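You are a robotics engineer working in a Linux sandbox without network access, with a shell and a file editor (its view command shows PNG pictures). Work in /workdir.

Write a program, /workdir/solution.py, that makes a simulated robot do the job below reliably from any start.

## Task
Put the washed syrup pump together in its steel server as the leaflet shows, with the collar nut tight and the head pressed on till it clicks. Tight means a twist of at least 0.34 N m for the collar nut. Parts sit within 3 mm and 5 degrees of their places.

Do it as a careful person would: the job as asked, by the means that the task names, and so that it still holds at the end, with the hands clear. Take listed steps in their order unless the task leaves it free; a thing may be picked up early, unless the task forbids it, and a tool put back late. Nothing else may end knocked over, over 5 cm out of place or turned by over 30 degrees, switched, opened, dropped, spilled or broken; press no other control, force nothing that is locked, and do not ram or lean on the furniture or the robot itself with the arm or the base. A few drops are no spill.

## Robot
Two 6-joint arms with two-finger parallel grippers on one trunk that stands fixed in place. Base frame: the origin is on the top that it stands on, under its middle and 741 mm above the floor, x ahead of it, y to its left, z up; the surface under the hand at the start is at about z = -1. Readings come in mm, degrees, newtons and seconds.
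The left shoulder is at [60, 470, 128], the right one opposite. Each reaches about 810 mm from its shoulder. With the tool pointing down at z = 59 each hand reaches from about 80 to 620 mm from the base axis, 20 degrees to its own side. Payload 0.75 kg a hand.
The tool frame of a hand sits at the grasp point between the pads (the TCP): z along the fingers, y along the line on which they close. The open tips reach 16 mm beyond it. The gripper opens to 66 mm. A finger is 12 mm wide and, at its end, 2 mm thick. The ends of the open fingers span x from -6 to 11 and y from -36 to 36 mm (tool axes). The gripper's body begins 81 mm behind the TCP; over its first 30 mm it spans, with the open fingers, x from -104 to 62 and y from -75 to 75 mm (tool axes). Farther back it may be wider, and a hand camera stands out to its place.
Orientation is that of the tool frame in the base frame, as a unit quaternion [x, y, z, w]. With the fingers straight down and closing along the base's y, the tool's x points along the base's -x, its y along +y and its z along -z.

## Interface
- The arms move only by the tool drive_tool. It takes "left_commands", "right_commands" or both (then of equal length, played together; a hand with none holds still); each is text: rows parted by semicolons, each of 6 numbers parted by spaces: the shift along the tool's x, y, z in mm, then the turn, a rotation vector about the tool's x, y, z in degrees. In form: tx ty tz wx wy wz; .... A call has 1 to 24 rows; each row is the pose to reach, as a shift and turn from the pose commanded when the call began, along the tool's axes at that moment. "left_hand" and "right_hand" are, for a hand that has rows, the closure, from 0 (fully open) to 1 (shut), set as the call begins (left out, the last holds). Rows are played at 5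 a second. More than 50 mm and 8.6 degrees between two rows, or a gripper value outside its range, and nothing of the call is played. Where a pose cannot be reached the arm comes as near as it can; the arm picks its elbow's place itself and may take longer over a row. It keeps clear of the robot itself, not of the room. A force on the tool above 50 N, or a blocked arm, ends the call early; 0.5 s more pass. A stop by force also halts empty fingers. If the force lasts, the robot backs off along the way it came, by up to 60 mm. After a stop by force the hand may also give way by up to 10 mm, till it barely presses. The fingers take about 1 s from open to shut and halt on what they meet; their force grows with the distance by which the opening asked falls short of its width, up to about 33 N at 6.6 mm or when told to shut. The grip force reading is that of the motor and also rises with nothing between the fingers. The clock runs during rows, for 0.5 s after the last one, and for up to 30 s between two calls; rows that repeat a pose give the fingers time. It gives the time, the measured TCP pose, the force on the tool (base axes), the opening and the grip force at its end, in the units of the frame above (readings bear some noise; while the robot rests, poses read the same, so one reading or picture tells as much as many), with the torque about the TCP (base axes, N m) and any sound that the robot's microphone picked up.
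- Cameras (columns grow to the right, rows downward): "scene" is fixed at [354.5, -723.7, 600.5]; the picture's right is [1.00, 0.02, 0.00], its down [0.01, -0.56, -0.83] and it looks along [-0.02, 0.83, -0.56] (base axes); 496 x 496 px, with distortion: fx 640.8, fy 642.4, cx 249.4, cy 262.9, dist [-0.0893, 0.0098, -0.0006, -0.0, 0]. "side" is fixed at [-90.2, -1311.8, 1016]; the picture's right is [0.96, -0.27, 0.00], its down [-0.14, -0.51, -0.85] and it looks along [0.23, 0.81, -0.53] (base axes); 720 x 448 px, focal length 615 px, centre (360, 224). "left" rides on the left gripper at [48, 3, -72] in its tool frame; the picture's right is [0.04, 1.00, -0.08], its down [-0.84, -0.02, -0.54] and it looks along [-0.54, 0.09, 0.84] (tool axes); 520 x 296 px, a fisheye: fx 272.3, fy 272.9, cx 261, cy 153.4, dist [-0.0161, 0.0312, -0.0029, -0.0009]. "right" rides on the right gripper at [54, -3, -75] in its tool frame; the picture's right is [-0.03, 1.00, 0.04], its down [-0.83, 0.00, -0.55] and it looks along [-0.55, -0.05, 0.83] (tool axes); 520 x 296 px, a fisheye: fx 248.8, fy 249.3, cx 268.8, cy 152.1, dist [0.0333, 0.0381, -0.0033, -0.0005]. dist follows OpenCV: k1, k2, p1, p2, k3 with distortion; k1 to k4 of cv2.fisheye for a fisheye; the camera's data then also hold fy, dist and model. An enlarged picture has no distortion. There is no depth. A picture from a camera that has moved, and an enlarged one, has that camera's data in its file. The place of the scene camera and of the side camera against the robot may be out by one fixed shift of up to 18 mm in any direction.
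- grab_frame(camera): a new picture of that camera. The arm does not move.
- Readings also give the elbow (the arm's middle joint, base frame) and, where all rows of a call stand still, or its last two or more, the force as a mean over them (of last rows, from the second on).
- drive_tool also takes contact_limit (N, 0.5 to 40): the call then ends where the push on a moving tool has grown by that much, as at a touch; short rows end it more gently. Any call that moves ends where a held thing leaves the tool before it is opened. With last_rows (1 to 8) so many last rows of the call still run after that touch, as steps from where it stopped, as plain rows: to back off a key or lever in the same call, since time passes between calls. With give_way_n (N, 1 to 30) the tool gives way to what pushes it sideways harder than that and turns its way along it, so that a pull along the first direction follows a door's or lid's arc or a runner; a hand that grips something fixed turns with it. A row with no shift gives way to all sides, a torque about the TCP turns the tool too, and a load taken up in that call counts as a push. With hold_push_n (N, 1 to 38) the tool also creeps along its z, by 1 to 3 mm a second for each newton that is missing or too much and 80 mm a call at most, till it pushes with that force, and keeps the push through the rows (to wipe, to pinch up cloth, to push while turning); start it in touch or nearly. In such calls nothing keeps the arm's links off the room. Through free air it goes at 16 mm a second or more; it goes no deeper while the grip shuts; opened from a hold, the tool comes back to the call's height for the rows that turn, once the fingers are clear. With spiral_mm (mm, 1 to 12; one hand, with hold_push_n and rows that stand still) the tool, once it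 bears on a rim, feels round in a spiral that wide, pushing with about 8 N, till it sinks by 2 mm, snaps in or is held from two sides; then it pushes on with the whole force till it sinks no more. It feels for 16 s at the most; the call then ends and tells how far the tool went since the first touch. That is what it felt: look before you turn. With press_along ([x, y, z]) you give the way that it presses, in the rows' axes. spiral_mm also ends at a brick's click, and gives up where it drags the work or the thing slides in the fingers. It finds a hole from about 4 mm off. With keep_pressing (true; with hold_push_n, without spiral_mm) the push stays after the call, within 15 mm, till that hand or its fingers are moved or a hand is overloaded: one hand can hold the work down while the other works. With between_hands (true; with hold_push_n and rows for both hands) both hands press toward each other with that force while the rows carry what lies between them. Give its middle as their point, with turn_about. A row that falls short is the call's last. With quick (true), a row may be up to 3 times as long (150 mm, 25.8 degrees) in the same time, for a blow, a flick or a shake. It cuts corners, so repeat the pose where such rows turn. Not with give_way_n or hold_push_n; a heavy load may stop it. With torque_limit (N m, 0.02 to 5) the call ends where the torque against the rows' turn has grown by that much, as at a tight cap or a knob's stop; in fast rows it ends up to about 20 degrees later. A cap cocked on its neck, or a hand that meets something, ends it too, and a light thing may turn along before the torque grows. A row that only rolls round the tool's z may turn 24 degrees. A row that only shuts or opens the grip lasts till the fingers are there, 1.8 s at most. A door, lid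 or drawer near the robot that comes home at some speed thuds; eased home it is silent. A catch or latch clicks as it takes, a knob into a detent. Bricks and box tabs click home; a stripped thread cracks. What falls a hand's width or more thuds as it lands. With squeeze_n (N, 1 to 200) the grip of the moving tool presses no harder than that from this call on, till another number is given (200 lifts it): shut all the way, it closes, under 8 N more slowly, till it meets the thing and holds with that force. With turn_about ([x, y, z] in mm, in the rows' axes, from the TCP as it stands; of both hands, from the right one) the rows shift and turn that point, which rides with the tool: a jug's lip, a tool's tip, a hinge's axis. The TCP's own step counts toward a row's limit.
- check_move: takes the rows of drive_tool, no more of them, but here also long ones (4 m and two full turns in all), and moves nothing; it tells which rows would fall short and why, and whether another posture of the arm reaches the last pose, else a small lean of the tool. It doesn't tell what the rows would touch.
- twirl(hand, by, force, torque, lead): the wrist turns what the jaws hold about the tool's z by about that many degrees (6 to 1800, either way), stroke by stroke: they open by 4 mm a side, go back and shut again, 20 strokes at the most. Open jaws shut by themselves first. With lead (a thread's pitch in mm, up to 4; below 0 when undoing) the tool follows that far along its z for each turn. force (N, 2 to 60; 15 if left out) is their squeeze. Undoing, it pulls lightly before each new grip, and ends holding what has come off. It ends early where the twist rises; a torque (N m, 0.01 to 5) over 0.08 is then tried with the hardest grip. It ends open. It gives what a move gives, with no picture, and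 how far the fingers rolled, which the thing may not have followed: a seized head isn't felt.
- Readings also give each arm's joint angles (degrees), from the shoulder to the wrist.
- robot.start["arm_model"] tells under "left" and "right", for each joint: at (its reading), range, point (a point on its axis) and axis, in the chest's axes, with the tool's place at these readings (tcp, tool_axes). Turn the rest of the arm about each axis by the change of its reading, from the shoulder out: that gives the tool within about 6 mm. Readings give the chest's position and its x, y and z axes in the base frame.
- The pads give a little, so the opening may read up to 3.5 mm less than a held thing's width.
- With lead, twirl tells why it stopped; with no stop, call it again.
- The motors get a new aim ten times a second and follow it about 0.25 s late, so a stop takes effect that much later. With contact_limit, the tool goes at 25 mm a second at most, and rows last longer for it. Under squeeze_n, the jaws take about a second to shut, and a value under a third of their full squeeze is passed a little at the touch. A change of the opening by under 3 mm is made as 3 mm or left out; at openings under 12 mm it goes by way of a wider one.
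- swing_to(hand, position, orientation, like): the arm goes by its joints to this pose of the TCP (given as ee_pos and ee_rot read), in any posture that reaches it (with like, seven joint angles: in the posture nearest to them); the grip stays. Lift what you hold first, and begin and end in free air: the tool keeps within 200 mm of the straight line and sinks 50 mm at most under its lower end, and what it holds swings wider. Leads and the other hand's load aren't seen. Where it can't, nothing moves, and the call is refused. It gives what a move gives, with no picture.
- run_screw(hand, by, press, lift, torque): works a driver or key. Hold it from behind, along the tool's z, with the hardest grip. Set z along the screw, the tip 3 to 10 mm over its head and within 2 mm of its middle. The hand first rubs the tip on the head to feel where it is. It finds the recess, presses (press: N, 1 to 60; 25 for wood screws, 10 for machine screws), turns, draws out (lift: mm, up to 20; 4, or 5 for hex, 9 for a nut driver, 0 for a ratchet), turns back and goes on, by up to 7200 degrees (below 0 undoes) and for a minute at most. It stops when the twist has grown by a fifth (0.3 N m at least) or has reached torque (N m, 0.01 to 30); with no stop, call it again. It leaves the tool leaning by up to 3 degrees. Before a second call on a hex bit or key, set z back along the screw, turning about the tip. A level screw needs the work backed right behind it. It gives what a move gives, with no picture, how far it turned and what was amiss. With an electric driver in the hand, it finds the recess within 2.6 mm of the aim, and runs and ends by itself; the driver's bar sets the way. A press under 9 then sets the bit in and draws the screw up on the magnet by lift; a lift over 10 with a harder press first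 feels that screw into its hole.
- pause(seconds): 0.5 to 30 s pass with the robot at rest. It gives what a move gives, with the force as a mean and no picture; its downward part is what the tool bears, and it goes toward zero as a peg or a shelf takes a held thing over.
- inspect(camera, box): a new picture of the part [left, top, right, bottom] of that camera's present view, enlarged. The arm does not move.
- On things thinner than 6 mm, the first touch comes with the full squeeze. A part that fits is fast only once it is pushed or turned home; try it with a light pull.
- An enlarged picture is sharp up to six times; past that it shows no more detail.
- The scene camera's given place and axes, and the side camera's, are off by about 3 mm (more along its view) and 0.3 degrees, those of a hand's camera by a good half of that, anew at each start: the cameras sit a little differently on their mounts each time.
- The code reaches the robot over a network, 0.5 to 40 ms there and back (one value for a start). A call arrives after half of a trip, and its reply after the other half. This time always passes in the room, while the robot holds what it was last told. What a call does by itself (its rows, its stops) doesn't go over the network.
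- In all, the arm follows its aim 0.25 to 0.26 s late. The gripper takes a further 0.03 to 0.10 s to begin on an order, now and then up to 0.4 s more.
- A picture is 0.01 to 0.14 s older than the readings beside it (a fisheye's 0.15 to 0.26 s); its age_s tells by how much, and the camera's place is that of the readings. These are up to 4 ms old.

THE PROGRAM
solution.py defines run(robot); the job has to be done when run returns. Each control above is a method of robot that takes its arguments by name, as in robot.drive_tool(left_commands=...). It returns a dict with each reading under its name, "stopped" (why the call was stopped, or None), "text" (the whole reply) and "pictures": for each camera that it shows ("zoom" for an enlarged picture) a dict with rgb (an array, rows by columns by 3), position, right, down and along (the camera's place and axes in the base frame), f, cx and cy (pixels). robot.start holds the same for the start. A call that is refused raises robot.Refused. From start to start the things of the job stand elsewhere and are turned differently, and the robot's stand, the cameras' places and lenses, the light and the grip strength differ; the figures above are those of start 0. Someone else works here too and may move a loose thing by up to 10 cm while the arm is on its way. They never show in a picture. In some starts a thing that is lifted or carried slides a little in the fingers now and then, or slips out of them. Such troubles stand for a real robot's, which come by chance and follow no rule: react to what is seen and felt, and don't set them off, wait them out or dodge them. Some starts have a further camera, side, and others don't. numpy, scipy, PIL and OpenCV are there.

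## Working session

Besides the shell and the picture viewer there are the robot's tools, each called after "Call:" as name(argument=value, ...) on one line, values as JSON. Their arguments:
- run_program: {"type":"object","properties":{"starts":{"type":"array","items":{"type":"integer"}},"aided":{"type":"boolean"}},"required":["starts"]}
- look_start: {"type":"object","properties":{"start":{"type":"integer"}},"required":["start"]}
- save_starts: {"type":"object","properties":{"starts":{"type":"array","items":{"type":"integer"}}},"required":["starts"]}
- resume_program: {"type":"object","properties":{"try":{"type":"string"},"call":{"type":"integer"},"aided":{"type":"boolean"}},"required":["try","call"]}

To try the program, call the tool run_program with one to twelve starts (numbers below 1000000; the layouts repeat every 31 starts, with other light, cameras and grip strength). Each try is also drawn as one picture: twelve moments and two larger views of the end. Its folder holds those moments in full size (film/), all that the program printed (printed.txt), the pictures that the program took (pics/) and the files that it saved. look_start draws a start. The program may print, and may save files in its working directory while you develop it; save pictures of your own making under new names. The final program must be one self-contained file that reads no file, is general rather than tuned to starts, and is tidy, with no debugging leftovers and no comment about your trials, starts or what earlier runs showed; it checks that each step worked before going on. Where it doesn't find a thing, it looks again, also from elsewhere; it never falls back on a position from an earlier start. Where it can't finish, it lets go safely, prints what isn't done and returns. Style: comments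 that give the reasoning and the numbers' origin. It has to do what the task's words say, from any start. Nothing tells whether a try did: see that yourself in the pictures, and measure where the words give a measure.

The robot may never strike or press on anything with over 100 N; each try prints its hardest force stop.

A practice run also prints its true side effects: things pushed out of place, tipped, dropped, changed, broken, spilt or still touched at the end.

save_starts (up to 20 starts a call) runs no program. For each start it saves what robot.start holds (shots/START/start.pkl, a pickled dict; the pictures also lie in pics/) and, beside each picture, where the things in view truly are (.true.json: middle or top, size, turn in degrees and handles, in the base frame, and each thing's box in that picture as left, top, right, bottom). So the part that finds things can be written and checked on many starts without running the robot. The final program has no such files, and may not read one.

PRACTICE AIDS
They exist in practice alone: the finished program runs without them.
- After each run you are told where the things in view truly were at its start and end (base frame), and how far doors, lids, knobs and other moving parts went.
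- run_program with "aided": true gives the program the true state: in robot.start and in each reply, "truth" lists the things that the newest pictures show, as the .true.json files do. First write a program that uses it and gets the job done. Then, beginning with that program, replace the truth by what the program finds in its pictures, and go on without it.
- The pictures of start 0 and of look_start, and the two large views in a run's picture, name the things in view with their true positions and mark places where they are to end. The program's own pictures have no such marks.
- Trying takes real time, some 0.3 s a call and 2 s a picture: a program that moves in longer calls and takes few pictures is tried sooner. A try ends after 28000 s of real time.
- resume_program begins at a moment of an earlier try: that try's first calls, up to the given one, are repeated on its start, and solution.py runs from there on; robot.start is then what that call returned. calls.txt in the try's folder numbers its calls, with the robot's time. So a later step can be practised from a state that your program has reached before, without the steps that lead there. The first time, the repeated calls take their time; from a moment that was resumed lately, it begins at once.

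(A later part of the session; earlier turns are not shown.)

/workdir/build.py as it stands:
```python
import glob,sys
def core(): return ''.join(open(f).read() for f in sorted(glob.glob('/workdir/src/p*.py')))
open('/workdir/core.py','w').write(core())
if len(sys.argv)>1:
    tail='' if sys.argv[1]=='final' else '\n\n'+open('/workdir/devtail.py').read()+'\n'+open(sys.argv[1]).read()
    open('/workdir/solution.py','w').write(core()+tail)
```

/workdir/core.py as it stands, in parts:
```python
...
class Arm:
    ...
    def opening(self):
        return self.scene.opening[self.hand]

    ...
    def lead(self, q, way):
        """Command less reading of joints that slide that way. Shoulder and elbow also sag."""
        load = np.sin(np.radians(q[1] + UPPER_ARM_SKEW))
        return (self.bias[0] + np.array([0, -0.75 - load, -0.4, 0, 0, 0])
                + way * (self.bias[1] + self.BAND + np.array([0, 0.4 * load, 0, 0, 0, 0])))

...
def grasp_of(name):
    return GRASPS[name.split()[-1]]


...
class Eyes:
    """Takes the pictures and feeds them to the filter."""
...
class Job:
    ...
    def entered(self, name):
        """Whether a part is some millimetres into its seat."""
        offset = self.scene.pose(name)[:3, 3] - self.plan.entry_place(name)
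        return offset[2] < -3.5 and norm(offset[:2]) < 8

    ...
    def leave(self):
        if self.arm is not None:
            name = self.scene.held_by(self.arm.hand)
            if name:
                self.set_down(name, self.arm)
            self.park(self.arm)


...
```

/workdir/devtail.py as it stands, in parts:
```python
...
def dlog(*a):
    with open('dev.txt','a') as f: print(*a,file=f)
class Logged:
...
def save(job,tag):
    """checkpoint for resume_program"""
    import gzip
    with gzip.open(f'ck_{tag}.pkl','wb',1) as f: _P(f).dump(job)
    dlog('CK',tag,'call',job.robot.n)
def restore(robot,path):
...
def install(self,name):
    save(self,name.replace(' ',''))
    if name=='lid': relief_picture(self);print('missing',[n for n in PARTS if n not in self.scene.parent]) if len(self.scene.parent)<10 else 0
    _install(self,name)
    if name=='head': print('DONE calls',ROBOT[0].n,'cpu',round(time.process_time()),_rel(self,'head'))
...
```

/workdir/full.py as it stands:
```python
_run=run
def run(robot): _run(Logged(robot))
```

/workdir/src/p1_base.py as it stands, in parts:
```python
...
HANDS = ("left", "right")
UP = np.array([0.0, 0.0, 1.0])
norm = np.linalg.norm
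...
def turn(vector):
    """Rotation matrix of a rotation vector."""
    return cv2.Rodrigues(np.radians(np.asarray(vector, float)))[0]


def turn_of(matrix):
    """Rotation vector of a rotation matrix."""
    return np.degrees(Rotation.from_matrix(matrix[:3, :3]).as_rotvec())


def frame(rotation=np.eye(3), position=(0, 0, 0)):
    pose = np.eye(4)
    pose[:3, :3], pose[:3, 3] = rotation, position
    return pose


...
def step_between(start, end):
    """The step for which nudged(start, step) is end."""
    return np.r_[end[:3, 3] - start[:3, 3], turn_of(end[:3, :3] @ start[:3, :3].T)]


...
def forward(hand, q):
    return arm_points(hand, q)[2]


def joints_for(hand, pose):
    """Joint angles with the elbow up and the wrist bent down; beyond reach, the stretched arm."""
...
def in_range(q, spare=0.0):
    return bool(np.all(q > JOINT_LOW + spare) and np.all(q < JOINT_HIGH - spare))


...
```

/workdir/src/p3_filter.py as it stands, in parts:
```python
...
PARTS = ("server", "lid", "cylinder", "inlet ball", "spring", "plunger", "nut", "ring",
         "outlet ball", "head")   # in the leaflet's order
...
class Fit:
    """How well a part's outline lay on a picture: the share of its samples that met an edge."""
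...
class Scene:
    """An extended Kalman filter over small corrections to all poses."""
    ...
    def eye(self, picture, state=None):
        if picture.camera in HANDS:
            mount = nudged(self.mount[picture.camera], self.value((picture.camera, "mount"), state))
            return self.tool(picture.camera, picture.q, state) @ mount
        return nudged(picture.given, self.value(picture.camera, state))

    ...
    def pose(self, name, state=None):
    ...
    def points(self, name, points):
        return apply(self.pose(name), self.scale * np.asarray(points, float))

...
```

```bash
cd /workdir && sed -i "s/dlog('CK',tag,'call',job.robot.n)/dlog('CK',tag,'call',ROBOT[0].n)/" devtail.py && cat > mock.py <<'E'
"""logic-only dry run from a survey checkpoint: ideal arm, fits always succeed"""
import sys,os,time,subprocess,glob
os.makedirs('/tmp/mock',exist_ok=True);os.chdir('/tmp/mock')
exec(''.join(open(f).read() for f in sorted(glob.glob('/workdir/src/p*.py')))+open('/workdir/devtail.py').read())
class Mock:
    class Refused(Exception): pass
    def __init__(s): s.start={};s.turned=0;s.M=0
    def drive_tool(s,**kw):
        job=s.job;sc=job.scene;h='left' if 'left_commands' in kw else 'right';a=job.arms[h]
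        rows=np.array([r.split() for r in kw[h+'_commands'].split(';')],float);P=[np.eye(4)]+[frame(turn(r[3:]),r[:3]) for r in rows]
        for p,q in zip(P,P[1:]):
            d=step_between(p,q);assert norm(d[:3])<=50 and norm(d[3:])<=8.6,d
        qc=joints_for(h,a.command@P[-1]);lo,hi=qc-a.lead(qc,1),qc-a.lead(qc,-1)
        q=a.q
        for p in P[1:]:
            qc=joints_for(h,a.command@p);q=np.clip(q,qc-a.lead(qc,1),qc-a.lead(qc,-1))
            if not in_range(q,-4): dlog('  RANGE',q);s.bad+=1
        r=dict(stopped=None,heard=None)
        for k in HANDS:
            p=forward(k,q if k==h else sc.q[k]);r[k+'_ee_pos']=p[:3,3];r[k+'_ee_rot']=Rotation.from_matrix(p[:3,:3]).as_quat();r[k+'_opening']=sc.opening[k];r[k+'_force']=[0,0,0];r[k+'_moment']=[0,0,0.6]
        if h+'_hand' in kw:
            o=66*(1-kw[h+'_hand']);r[h+'_opening']=o if o>0 else grasp_of(s.name).width*sc.scale-1
        if 'torque_limit' in kw:
            s.turned+=abs(turn_of(P[-1])[2])
            if s.turned>900: r['stopped']='torque';sc.nominal['nut'][2,3]=20.3
        if s.name=='head' and job.entered('head') and job.scene.pose('head')[2,3]<sc.points('plunger',88*UP)[2]: r['heard']='snap'
        return r
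    def inspect(s,camera,box): return dict(pictures=dict(zoom=s.job.eyes.lenses[camera].data))
    def grab_frame(s,camera): return dict(pictures={camera:s.job.eyes.lenses[camera].data})
Logged.put=lambda *a:None
Scene.see=lambda s,p,n:Fit(0.9,100)
Eyes.search=lambda s,v,m:None
overlay=lambda *a:None;save=lambda *a:None;relief_picture=lambda *a:None
for path in sys.argv[1:]:
    open('dev.txt','w');m=Mock();m.bad=0;job=m.job=restore(m,path if path.endswith('pkl') else path+'/ck_lid.pkl');t=time.time()
    for k,v in dict(arm=None,fastened=set()).items(): job.__dict__.setdefault(k,v)
    try:
        for n in PARTS[1:]: m.name=n;job.install(n)
        job.leave()
    except Trouble as e: print('FAILED',n,e)
    print(path,'bad',m.bad,'t',round(time.time()-t),'relays',[l.split()[2][:3] for l in open('dev.txt') if 'set_down' in l],[l.strip().split(' ',2)[2] for l in open('dev.txt') if ' stroke' in l])
E
python3 mock.py 027_start31 027_start36 026_start44/ck_survey.pkl 2>&1 | tail -30
```

```text
DONE calls 512 cpu 42 z 83.8 off [0. 0.] tilt 0.0 yaw -0.0
027_start31 bad 0 t 42 relays ['lid', 'spr'] ['right [0, 149.0, -31.0]']
DONE calls 439 cpu 64 z 82.8 off [0. 0.] tilt 0.0 yaw -0.0
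027_start36 bad 0 t 22 relays [] ['right [0, 115.0, -65.0]']
Traceback (most recent call last):
  File "/workdir/mock.py", line 38, in <module>
    for n in PARTS[1:]: m.name=n;job.install(n)
                                 ~~~~~~~~~~~^^^
  File "<string>", line 2135, in install
  File "<string>", line 1984, in install
  File "<string>", line 2106, in g
  File "<string>", line 1761, in fetch
  File "<string>", line 2106, in g
  File "<string>", line 1692, in take
  File "<string>", line 914, in grip
  File "<string>", line 874, in play
  File "<string>", line 863, in note
AttributeError: 'Arm' object has no attribute 'heard'. Did you mean: 'hand'?
```

```bash
cd /workdir && python3 build.py full.py && wc -l src/*.py devtail.py full.py solution.py && cat src/p7_job.py
```

```text
   262 src/p1_base.py
   229 src/p2_shapes.py
   314 src/p3_filter.py
   161 src/p4_arms.py
   318 src/p5_plan.py
   280 src/p6_find.py
   452 src/p7_job.py
   125 devtail.py
     2 full.py
  2146 solution.py
  4289 total


# ---------------------------------------------------------------------------------------------
# The job
# ---------------------------------------------------------------------------------------------

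class Job:
    """Finds, takes and seats the parts one by one, and checks each before the next."""

    # Tool places (x, y, yaw, lean) of the left hand whose views cover its half of the table twice.
    LOOKOUTS = ((220, 380, -10, -6), (340, 400, -90, -15), (400, 250, -60, 20), (330, 150, -90, 8), (200, 200, 0, -6))
    ATTEMPTS = 8

    def __init__(self, robot):
        self.scene = Scene(robot.start)
        self.arms = {hand: Arm(robot, self.scene, hand) for hand in HANDS}
        self.plan, self.eyes = Planner(self.scene), Eyes(robot, self.scene)
        self.arm = None        # the one at work; the other is parked
        self.fastened = set()  # the nut once it is tight, the head once it has clicked

    # ----- moving -----

    def travel(self, arm, goal):
        if goal is None:
            raise Trouble(f"the {arm.hand} hand cannot get there")
        legs = self.plan.route(arm.hand, goal)
        for leg in legs:
            if leg is legs[-1] or norm(step_between(arm.pose, leg[-1])) > 3:
                arm.follow([self.scene.joints_at(arm.hand, pose) for pose in leg], rest=3 if leg is legs[-1] else 1)

    def park(self, arm):
        side = np.sign(SHOULDER[arm.hand][1])
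        self.travel(arm, frame(pointing_down(side * 25, 10), SHOULDER[arm.hand] + (220, side * 100, 170)))

    def use(self, hand):
        if self.arm not in (None, self.arms[hand]):
            self.park(self.arm)
        self.arm = self.arms[hand]
        return self.arm

    def rise(self, arm, top, more=25):
        """Lift the fingertips straight up past a height, and then as much more as the reach allows."""
        clear = top + 6 - apply(arm.pose, finger_points(arm.opening))[:, 2].min()
        if clear > 0:
            arm.glide(shifted(arm.pose, clear * UP), step=12)
        higher = self.plan.within_reach(arm.hand, shifted(arm.pose, more * UP))
        if higher is not None:
            arm.glide(higher, step=20)

    # ----- finding -----

    def views(self, height=335):
        """Views of the whole table: the scene camera's, and those of the empty hands."""
        yield self.eyes.view("scene")
        for hand in HANDS:
            if not self.scene.held_by(hand):
                arm, side = self.use(hand), np.sign(SHOULDER[hand][1])
                arm.grip(FULL_OPENING)
                for x, y, yaw, lean in self.LOOKOUTS:
                    lookout = frame(pointing_down(side * yaw, lean), (x, side * y, height))
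                    if self.plan.room(hand, lookout, FULL_OPENING) > 0:
                        self.travel(arm, self.plan.within_reach(hand, lookout))
                        yield self.eyes.view(hand)

    def survey(self):
        for arm in self.arms.values():
            self.park(arm)
        missing, views = list(PARTS), []
        for view in self.views():
            self.eyes.search(view, missing)
            views.append(view)
        self.plan.clutter = Relief(self.scene, views)

    def wider_views(self):
        """Views for finding a part again: from where the hand is, from above that, from everywhere."""
        arm = self.arm
        yield self.eyes.view(arm.hand)
        yield self.eyes.view("scene")
        self.rise(arm, self.scene.table, max(0, 270 - arm.pose[2, 3]))
        if not self.scene.held_by(arm.hand):
            arm.grip(FULL_OPENING)
        yield self.eyes.view(arm.hand)
        self.park(arm)
        yield from self.views()
        yield from self.views(height=250)

    def find(self, name):
        if self.scene.stack(name) == [name]:
            self.scene.forget(name)
        missing = [name]
        for view in self.wider_views():
            self.eyes.search(view, missing)
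            if not missing:
                self.plan.clutter.clear(self.scene)
                return
        raise Trouble(f"the {name} cannot be found")

    def behold(self, arm, name):
        if not self.eyes.look(arm.hand, name)[name]:
            raise Lost(name)

    # ----- taking -----

    def holds(self, arm, name):
        """The soft pads make the opening read up to 3.5 mm less than the part's width."""
        return -4.5 < arm.opening - grasp_of(name).width * self.scene.scale < 2

    def entered(self, name):
        """Whether a part is some millimetres into its seat."""
        offset = self.scene.pose(name)[:3, 3] - self.plan.entry_place(name)
        return offset[2] < -3.5 and norm(offset[:2]) < 8

    def take(self, name, arm, yaw, lean):
        scene, plan, grasp = self.scene, self.plan, grasp_of(name)
        planned, pad = scene.pose(name)[:3, 3], (PAD_X, 0, grasp.depth)

        def goal(back=0.0):
            pose = plan.tool_at(name, scene.pose(name)[:3, 3], yaw, lean)
            return shifted(pose, -back * pose[:3, 2])

        def check():
            if name == "spring":   # its coils look alike, so a far picture may have got its turn wrong
                scene.loosen(name, [2, 2, 0, 0, 0, 90])
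            self.behold(arm, name)
            if norm(scene.pose(name)[:3, 3] - planned) > 12:
                raise Trouble(f"the {name} was moved")

        arm.grip(plan.opening_for(name))
        above = goal(plan.BACK_OFF + 30)
        self.travel(arm, plan.within_reach(arm.hand, shifted(above, max(0, 135 - above[2, 3]) * UP)))
        self.eyes.search(self.eyes.view(arm.hand), [])
        check()
        # Someone may move it while the hand comes, so the last look is from just above it.
        for back in (plan.BACK_OFF, 23):
            arm.glide(goal(back), step=25)
            check()
        arm.glide(goal(10), step=10)
        arm.settle(goal(5), pad, np.array([1.5, 1.5, 2, 2, 2, 3]), tries=3)
        arm.settle(goal(), pad, np.array([1.0, 1.0, 1.0, 2, 2, 3]), tries=5)
        arm.grip(0, grasp.force)
        if not self.holds(arm, name):
            raise Trouble(f"the fingers missed the {name}")
        held, middle = inverse(arm.pose) @ scene.pose(name), grasp.height * scene.scale * UP
        held[1, 3] -= apply(held, middle)[1]   # the fingers centre it
        scene.put(name, arm.hand, held, [1.2, 0.3, 1.2, 1.2, 2.5, 1.5], middle)
        if not self.entered(name):
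            arm.glide(shifted(arm.pose, 30 * UP), step=12)
        self.behold(arm, name)

    def holding(self, name, place, yaw):
        """The tool's pose at which the part in the hand stands upright with its foot at the place."""
        held = self.scene.relative(name)
        up = held[:3, 2]   # in tool axes
        ahead = unit(np.cross((0, 1, 0), up))
        axes = rot_z(yaw) @ np.array([ahead, np.cross(up, ahead), up])
        return frame(axes, place - axes @ held[:3, 3])

    def lean_and_twist(self, name):
        """The tool's lean when the held part is upright, and the part's yaw less the tool's."""
        axes = self.holding(name, np.zeros(3), 0)[:3, :3]
        return np.degrees(np.arcsin(axes[0, 2])), heading(axes @ self.scene.relative(name)[:3, 0])

    def check_grip(self, arm, name):
        self.eyes.doubt_grip(name)
        self.behold(arm, name)

    def set_down(self, name, arm):
        """Stand the held part on a free spot, for the other hand or for another grip."""
        scene = self.scene
        target = self.plan.spot_for(arm.hand, name, *self.lean_and_twist(name))
        if target is None:
            raise Trouble(f"no place to put the {name} down")
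        spot, yaw = target
        self.travel(arm, self.holding(name, spot + 25 * UP, yaw))
        self.eyes.search(self.eyes.view(arm.hand), [])
        self.check_grip(arm, name)
        goal = self.holding(name, np.r_[spot[:2], scene.table], yaw)
        arm.glide(shifted(goal, 6 * UP), step=10)
        arm.settle(shifted(goal, 4 * UP), scene.relative(name)[:3, 3], np.array([3, 3, 2, 1, 1, 4.0]))
        arm.press(shifted(goal, -4 * UP), 7)
        arm.relax()
        pose = scene.pose(name)
        arm.grip(self.plan.opening_for(name))
        scene.put(name, "table", frame(rot_z(heading(pose[:, 0])), (*pose[:2, 3], 0)), [2, 2, 0, 0, 0, 3])
        self.rise(arm, scene.table + shape_of(name).height)
        self.behold(arm, name)

    def fetch(self, name):
        """Get a part into a hand that can seat it."""
        for _ in range(4):
            if name not in self.scene.parent:
                self.find(name)
            if self.scene.parent[name] not in HANDS:
                way = self.plan.direct(name) or self.plan.relay(name)
                if way is None:
                    raise Trouble(f"no hand can bring the {name} to the server")
                self.take(name, self.use(way[0]), *way[1:])
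            if self.entered(name) or self.plan.place_yaw(self.arm.hand, name, *self.lean_and_twist(name))[0] < np.inf:
                return
            self.set_down(name, self.arm)
        raise Trouble(f"no grip on the {name} suits its seat")

    # ----- seating -----

    def aim(self, name, place, yaw):
        """Like holding, but lid and spout are also turned square to the server."""
        square = wrap(heading(self.scene.pose("server")[:, 0]) - self.lean_and_twist(name)[1] - yaw, 90)
        return self.holding(name, place, yaw + square * (name in ("lid", "head")))

    def check_mouth(self, arm, name):
        """See the held part and the mouth in one picture, so that the arm's error drops out."""
        mouth = SEATS[name].mouth
        skin = shape_of(mouth).skin
        points = np.vstack([self.eyes.skin(name), self.scene.points(mouth, skin[skin[:, 2] > skin[:, 2].max() - 25])])
        fits = self.eyes.look(arm.hand, name, mouth, points=points, margin=14)
        if not fits[name]:
            raise Lost(name)
        if not fits[mouth] and fits[mouth].samples >= 20:
            raise Lost("server")

    def bring(self, name, arm):
        """Carry the held part over its seat, first a little beyond so that it hides less of it."""
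        plan, lip = self.plan, SEATS[name].lip
        yaw = plan.place_yaw(arm.hand, name, *self.lean_and_twist(name))[1]
        beyond = rot_z(yaw) @ {"lid": (0, 0, 0), "nut": (40, 0, 0), "head": (35, 12, 0), "ring": (25, 0, 0)}.get(name, (12, 0, 0))
        self.travel(arm, plan.within_reach(arm.hand, self.aim(name, plan.entry_place(name, 22 + lip) + beyond, yaw)))
        self.scene.shaken()
        self.check_grip(arm, name)
        base = "server" if name == "lid" else "lid"
        if not self.eyes.see_all(self.eyes.view(arm.hand).picture, [base])[base]:
            raise Lost("server")
        self.check_mouth(arm, name)
        arm.glide(self.aim(name, plan.entry_place(name, 12 + lip), yaw), step=15)
        if lip:
            self.check_mouth(arm, name)
        return yaw

    def enter(self, name, arm):
        """Line the held part up and lower it into its seat. If it lands on the rim, try beside."""
        plan, seat, yaw = self.plan, SEATS[name], self.bring(name, arm)
        slack = np.array([0.5, 0.5, 1.5, 1, 1, 1 if name in ("lid", "head") else 5])
        lowest = (plan.release_place(name) - plan.entry_place(name))[2]
        for aside in ((0, 0), (0, 0), (1.5, 0), (-1.5, 0), (0, 1.5), (0, -1.5)):
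            def goal(height):
                return self.aim(name, plan.entry_place(name, max(height, lowest)) + rot_z(yaw) @ (*aside, 0), yaw)

            arm.glide(goal(5), step=10)
            for looks in range(4):
                self.eyes.doubt_grip(name, 0.2)
                self.check_mouth(arm, name)
                lip = apply(self.scene.relative(name), seat.lip * UP)
                if looks and norm(arm.miss(goal(3), lip) / slack) < 1.3:
                    break
                arm.settle(goal(3), lip, slack)
            if lowest > 0:
                return
            if arm.glide(goal(-4), step=4, free=False):
                raise Trouble(arm.reply["stopped"])
            if not arm.press(goal(-6), seat.force):
                return
            self.scene.shaken()
            self.eyes.doubt_grip(name)
        raise Trouble(f"the {name} does not go in")

    def seat(self, name, arm):
        scene, plan, seat = self.scene, self.plan, SEATS[name]
        arm.heard.clear()
        if not self.entered(name):
            self.enter(name, arm)
        if name == "head":
            self.press_head(arm)
        elif arm.press(self.aim(name, plan.release_place(name), arm.yaw), seat.force):
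            arm.relax()
        if not self.holds(arm, name):
            raise Trouble(f"the {name} slipped out")
        resting = inverse(scene.pose(seat.parent)) @ scene.pose(name)
        # The fingertips are inside the bore when they let the first ball go.
        arm.grip(20 if name == "inlet ball" else plan.opening_for(name))
        height = resting[2, 3] / scene.scale if name in ("plunger", "head") else min(seat.rest, resting[2, 3] / scene.scale + 1)
        scene.put(name, seat.parent, frame(rot_z(heading(resting[:, 0])), height * UP), [0.5, 0.5, 2, 1.2, 1.2, 2])
        scene.shaken()
        if name == "nut":
            self.tighten(arm)
        self.rise(arm, self.eyes.skin(*scene.stack("server"))[:, 2].max())
        if name == "head" and name not in self.fastened:
            self.press_on_top(arm)

    def check_seat(self, name, arm):
        """Measure where the part has come to rest."""
        self.eyes.see_all(self.eyes.view(arm.hand).picture, ["server"])
        if name in PLAIN_PARTS:
            self.behold(arm, name)
            return
        pose = self.plan.over_bore(arm.hand, name)
        if pose is not None:
            arm.grip(FULL_OPENING)
            self.travel(arm, pose)
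            self.scene.loosen(name, [1, 1, 0, 0, 0, 90])
            self.eyes.look(arm.hand, name, SEATS[name].mouth)

    def seated(self, name):
        """Whether a part sits in its place, within about half of what the task allows."""
        scene, seat = self.scene, SEATS[name]
        if scene.parent.get(name) != seat.parent or name in {"nut", "head"} - self.fastened:
            return False
        pose = inverse(scene.pose("server")) @ scene.pose(name)
        askew = abs(wrap(heading(pose[:, 0]), 90)) if name in ("lid", "head") else 0
        return name in FAINT_PARTS or (scene.relative(name)[2, 3] < seat.rest + 2 and norm(pose[:2, 3]) < 2
                                       and np.hypot(tilt_of(pose), askew) < 3)

    # ----- the nut -----

    def swing(self, arm, by, step, sink=0.0, **options):
        """Turn the tool about the neck's axis."""
        axis, start = frame(position=self.scene.points("lid", 30 * UP)), arm.pose
        poses = [axis @ frame(rot_z(by * share), -sink * share * UP) @ inverse(axis) @ start
                 for share in np.linspace(0, 1, int(abs(by) / step) + 2)[1:]]
        return arm.follow([self.scene.joints_at(arm.hand, pose) for pose in poses], **options)

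    def swing_open(self, arm, yaw):
        outward = heading(arm.pose[:3, 3] - SHOULDER[arm.hand])
        arm.grip(FULL_OPENING)
        self.swing(arm, wrap(yaw - outward) - wrap(arm.yaw - outward), 8)

    def regrip_nut(self, arm, yaw, lean):
        self.swing_open(arm, yaw)
        self.scene.shaken()
        self.scene.loosen("nut", [0.1, 0.1, 1, 0.2, 0.2, 0])
        if not self.eyes.look(arm.hand, "nut", margin=40)["nut"]:
            raise Lost("server")
        arm.settle(self.plan.tool_at("nut", self.scene.pose("nut")[:3, 3], yaw, lean),
                   (PAD_X, 0, GRASPS["nut"].depth), np.array([0.8, 0.8, 1.5, 1, 1, 5]))
        arm.grip(0)

    def twist_home(self, arm):
        """Wind up the soft wrist step by step. Pressing down keeps the server from turning along."""
        top, twists = arm.pose[2, 3], []
        arm.press(shifted(arm.pose, -4 * UP), 8)
        axis = arm.command @ inverse(arm.pose) @ frame(position=self.scene.points("lid", 30 * UP))
        while len(twists) < 24 and max(twists, default=0) < self.TIGHT:
            sink = np.clip((10 - arm.push) / 5, -1, 1) * (top - arm.pose[2, 3] < 6)
            arm.play([axis @ frame(rot_z(-1.5), -sink * UP) @ inverse(axis) @ arm.command] * 3)
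            twists.append(arm.reply[arm.hand + "_moment"][2])
        arm.relax()
        self.scene.shaken(1 + len(twists) / 6)
        return max(twists) >= self.TIGHT

    TIGHT = 0.52   # N m as read: the 0.34 asked, up to 0.1 of friction in the wrist, and a margin

    def tighten(self, arm):
        """Run the nut down its thread (pitch 2 mm, about three turns) and twist it tight."""
        came, came_yaw = arm.pose, arm.yaw
        lean, first, last = self.plan.stroke(arm.hand)
        for _ in range(int(6 * 360 / (first - last))):
            self.regrip_nut(arm, first, lean)
            if self.swing(arm, last - first, 4, sink=0.3 + 2 * (first - last) / 360, free=False, torque_limit=0.2):
                self.regrip_nut(arm, min(first, (first + last) / 2 + 20), lean)
                # The joints' friction can end a stroke too. The thread ends 5 mm below its start.
                if self.scene.relative("nut")[2, 3] < SEATS["nut"].rest - 3.5 and self.twist_home(arm):
                    self.fastened.add("nut")
                    break
        self.swing_open(arm, came_yaw)
        arm.glide(frame(came[:3, :3], arm.pose[:3, 3] + 5 * UP))

    # ----- the head -----

    def clicked(self, arm):
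        if any("snap" in sound or "click" in sound for sound in arm.heard):
            self.fastened.add("head")
        return "head" in self.fastened

    def press_head(self, arm):
        """Push the held head on till it clicks, then centre it, since the plunger has play."""
        arm.press(self.aim("head", self.plan.release_place("head"), arm.yaw), 33, lambda: self.clicked(arm))
        arm.relax()
        self.check_grip(arm, "head")
        self.eyes.see_all(self.eyes.view(arm.hand).picture)
        place = np.r_[self.scene.pose("lid")[:2, 3], self.scene.pose("head")[2, 3] - 0.5]
        arm.glide(self.aim("head", place, arm.yaw), free=False)

    def press_on_top(self, arm):
        """Where the pads slide before the click, press the head with the shut fingertips."""
        self.behold(arm, "head")
        arm.grip(0)
        axes = arm.pose[:3, :3]
        touch = frame(axes, self.scene.points("head", SHAPES["head"].height * UP) - axes @ (PAD_X, 0, TIP_Z))
        arm.glide(shifted(touch, 4 * UP), step=12)
        arm.press(shifted(touch, -14 * UP), 40, lambda: self.clicked(arm))
        arm.relax()
        self.scene.shaken()
        self.scene.loosen("head", [0.3, 0.3, 2, 1, 1, 2])
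        arm.glide(shifted(touch, 15 * UP), step=12)
        arm.grip(FULL_OPENING)
        self.rise(arm, touch[2, 3] - TIP_Z, 15)

    # ----- the whole -----

    def recover(self, name, trouble):
        """Get the hand clear after a trouble, and bring the map up to date."""
        scene, arm = self.scene, self.arm
        arm.relax()
        arm.play([arm.command] * 4)   # time for the fingers to shut, if the part has left them
        if scene.parent.get(name) in HANDS and not self.holds(arm, name):
            if self.entered(name):
                resting = inverse(scene.pose(SEATS[name].parent)) @ scene.pose(name)
                scene.put(name, SEATS[name].parent, frame(rot_z(heading(resting[:, 0])), SEATS[name].rest * UP), [1, 1, 8, 2, 2, 10])
            else:
                scene.forget(name)
        if not scene.held_by(arm.hand):
            arm.grip(max(arm.opening, self.plan.opening_for(name)))
        self.rise(arm, scene.table, 50)
        if isinstance(trouble, Lost) and scene.parent.get(trouble.name) not in HANDS:
            self.find(trouble.name)

    def install(self, name):
        last = f"the {name} does not sit right"
        for _ in range(self.ATTEMPTS):
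            try:
                if not self.seated(name):
                    self.fetch(name)
                    self.seat(name, self.arm)
                self.check_seat(name, self.arm)
                if self.seated(name):
                    return
            except Trouble as trouble:
                last = trouble
                self.recover(name, trouble)
        raise Trouble(last)

    def leave(self):
        if self.arm is not None:
            name = self.scene.held_by(self.arm.hand)
            if name:
                self.set_down(name, self.arm)
            self.park(self.arm)


def run(robot):
    job, todo = Job(robot), list(PARTS[1:])
    try:
        job.survey()
        if "server" not in job.scene.parent:
            job.find("server")
        while todo:
            job.install(todo[0])
            todo.pop(0)
    except (Trouble, robot.Refused) as trouble:
        print(f"Not done: {', '.join(todo)} ({trouble}).")
    try:
        job.leave()
    except (Trouble, robot.Refused) as trouble:
        print(f"The hand is not parked ({trouble}).")
```

```bash
cd /workdir && cat devtail.py full.py build.py
```

```text
# ---- dev only ----
import pickle, sys, time, os
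sys.path.insert(0, '/workdir')
np.set_printoptions(precision=2, suppress=True, linewidth=200)
def dlog(*a):
    with open('dev.txt','a') as f: print(*a,file=f)
class Logged:
    def __init__(s, robot):
        s.robot, s.start, s.Refused, s.n = robot, robot.start, robot.Refused, 0
        s.f = open('log.pkl', 'wb'); s.last = robot.start; s.put('start', {}, robot.start)
    def put(s, name, kw, r):
        r = dict(r)
        if r.get('pictures'):
            r['pictures'] = {k: dict(p, rgb=cv2.imencode('.png', np.asarray(p['rgb']))[1]) for k, p in r['pictures'].items()}
        pickle.dump((name, kw, r), s.f); s.f.flush()
    def __getattr__(s, name):
        def call(**kw):
            s.n += 1
            try: r = getattr(s.robot, name)(**kw)
            except s.Refused as e:
                s.put(name, kw, {'refused': str(e)}); raise
            s.put(name, kw, r); s.last = r
            if r.get('heard') or r.get('stopped'): dlog(f'#{s.n} heard',r.get('heard'),'stopped',(r.get('stopped') or '')[:110])
            return r
        return call
NAME={'syrup server':'server','server lid':'lid','pump cylinder':'cylinder','pump spring':'spring','pump plunger':'plunger','collar nut':'nut','portion ring':'ring','pump head':'head'}
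def tr(robot,name):
    k={v:k for k,v in NAME.items()}.get(name,'valve ball')
    return [(t['centre'],t['yaw'],t['tilt'],t['foot_top_z']) for t in robot.last.get('truth',[]) if t['name']==k]
def terr(robot,name,pose):
    return min([norm((np.array(c)+(rot_z(y)@[0,24,0] if name=='head' else 0)-pose[:3,3])[:2]) for c,y,_,_ in tr(robot,name)],default=999)
def overlay(scene,picture,r,n):
    im=picture.rgb.copy()
    for k in r:
        o,P,N,c=scene.samples(picture,k,scene.state if r[k] or r[k].state is None else r[k].state)
        if not len(P): continue
        u=picture.project(P);d,f=picture.nearest_edge(u,N,2.0)
        for a,ok in zip(u,f&(abs(d)<1.3)): cv2.circle(im,tuple(int(v) for v in np.round(a*8)),7,((0,255,0) if r[k] else (255,255,0)) if ok else (255,0,255),-1,cv2.LINE_AA,3)
    cv2.imwrite(f'v{n:04d}.jpg',im[...,::-1],[1,92])
LAST={}
_see=Scene.see
def see(self,picture,name):
    f=_see(self,picture,name);LAST.update(fit=f,picture=picture);return f
Scene.see=see
_see_all=Eyes.see_all
def see_all(self,picture,named=()):
    r=_see_all(self,picture,named);n=self.robot.n
    dlog(f'  #{n}',picture.camera[0],' '.join(f"{k[:3]}:{100*f.share:.0f}/{f.samples}/{f.surprise:.1f}{'' if f else '!'}" for k,f in r.items() if f.samples or k in named))
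    overlay(self.scene,picture,r,n);return r
Eyes.see_all=see_all
_confirm=Eyes.confirm
def confirm(self,view,name,pose,anew):
    LAST.clear();e=terr(self.robot,name,pose);r=_confirm(self,view,name,pose,anew);f=LAST.get('fit',Fit())
    sc=[a for a,p in view.cache if p is pose]
    dlog(f'  #{self.robot.n} confirm',view.picture.camera,name.replace(' ','_'),int(anew),f'score {sc[0]:.2f} err {e:.0f} share {f.share:.2f} n {f.samples} sur {f.surprise:.1f}',r)
    if LAST and r: overlay(self.scene,LAST['picture'],{name:f},self.robot.n)
    return r
Eyes.confirm=confirm
_sightings=View.sightings
def sightings(self,name):
    self.cache=_sightings(self,name);return self.cache
View.sightings=sightings
class _P(pickle.Pickler):
    def persistent_id(s,o):
        if isinstance(o,Logged): return 'robot'
        if isinstance(o,type) and globals().get(o.__name__) is o and o.__module__==Job.__module__: return o.__name__
def save(job,tag):
    """checkpoint for resume_program"""
    import gzip
    with gzip.open(f'ck_{tag}.pkl','wb',1) as f: _P(f).dump(job)
    dlog('CK',tag,'call',ROBOT[0].n)
def restore(robot,path):
    import glob,gzip
    R=robot and Logged(robot)
    class U(pickle.Unpickler):
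        def persistent_load(s,k): return R if k=='robot' else globals()[k]
    job=U(gzip.open(glob.glob('/workdir/runs/'+path)[0])).load()
    if R:
        for a in job.arms.values(): a.reply=robot.start
    return job
def relief_picture(job,path='relief.png'):
    r=job.plan.clutter;im=cv2.applyColorMap(np.uint8(np.sqrt(r.heights/300)*255),cv2.COLORMAP_TURBO);im=cv2.resize(im,None,fx=2.5,fy=2.5,interpolation=0)
    for n in job.scene.parent:
        for p in (job.eyes.skin(n)-r.grid[0,0]+2.5)/2: im[int(p[0]),int(p[1])]=255
    cv2.imwrite(path,im[::-1,::-1])
def _trace(cls,name,show=lambda s,a,r:''):
    f=getattr(cls,name)
    def g(self,*a,**k):
        t=time.process_time()
        try: r=f(self,*a,**k)
        except Trouble as e: dlog(f'#{ROBOT[0].n}',name,'raised',repr(e)[:120]);raise
        dlog(f'#{ROBOT[0].n}',name,*[x for x in a if isinstance(x,str)],show(self,a,r),f'cpu{time.process_time()-t:.0f}' if time.process_time()-t>8 else '');return r
    setattr(cls,name,g)
ROBOT=[None]
_li=Logged.__init__
def li(s,robot): _li(s,robot);ROBOT[0]=s
Logged.__init__=li
def _rel(job,n):
    p=inverse(job.scene.pose('server'))@job.scene.pose(n)
    return f"z {job.scene.relative(n)[2,3]:.1f} off {p[:2,3]} tilt {tilt_of(p):.1f} yaw {wrap(heading(p[:,0]),90):.1f}"
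def _off(job,n):
    d=job.scene.points(n,SEATS[n].lip*UP)-job.plan.entry_place(n,SEATS[n].lip)
    return rot_z(job.arm.yaw).T@d
for _n in('direct','relay','spot_for','stroke'): _trace(Planner,_n,lambda s,a,r:r and [np.round(x).tolist() if not isinstance(x,str) else x for x in r])
_trace(Arm,'press',lambda s,a,r:f"firm {r} miss {s.miss(a[0],(0,0,0))} F {s.reply[s.hand+'_force']}")
_trace(Job,'take',lambda s,a,r:f"open {s.arm.opening} lean/twist {np.round(s.lean_and_twist(a[0]),1)} mid {apply(s.scene.relative(a[0]),grasp_of(a[0]).height*s.scene.scale*UP)}")
_trace(Job,'check_mouth',lambda s,a,r:f"off {_off(s,a[1])} tilt {tilt_of(s.scene.pose(a[1])):.1f}")
_trace(Job,'regrip_nut',lambda s,a,r:_rel(s,'nut')+f" server {heading(s.scene.pose('server')[:,0]):.1f} open {s.arm.opening}")
_trace(Job,'check_seat',lambda s,a,r:_rel(s,a[0])+f" seated {s.seated(a[0])} TRUE {tr(ROBOT[0],a[0])}")
for _n in('set_down','find','enter','twist_home','press_on_top','fetch','seat'): _trace(Job,_n,lambda s,a,r:'' if r is None else r)
_recover=Job.recover
def recover(self,name,trouble):
    print(f'#{ROBOT[0].n}',name,'TROUBLE',str(trouble)[:90]);dlog('TROUBLE',name,trouble);_recover(self,name,trouble)
Job.recover=recover
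_install=Job.install
def install(self,name):
    save(self,name.replace(' ',''))
    if name=='lid': relief_picture(self);print('missing',[n for n in PARTS if n not in self.scene.parent]) if len(self.scene.parent)<10 else 0
    _install(self,name)
    if name=='head': print('DONE calls',ROBOT[0].n,'cpu',round(time.process_time()),_rel(self,'head'))
Job.install=install
def go_on(robot,path,name):
    job=restore(robot,f"{path}/ck_{name.replace(' ','')}.pkl")
    for n in PARTS[PARTS.index(name):]: job.install(n)
    job.leave()
_run=run
def run(robot): _run(Logged(robot))
import glob,sys
def core(): return ''.join(open(f).read() for f in sorted(glob.glob('/workdir/src/p*.py')))
open('/workdir/core.py','w').write(core())
if len(sys.argv)>1:
    tail='' if sys.argv[1]=='final' else '\n\n'+open('/workdir/devtail.py').read()+'\n'+open(sys.argv[1]).read()
    open('/workdir/solution.py','w').write(core()+tail)
```

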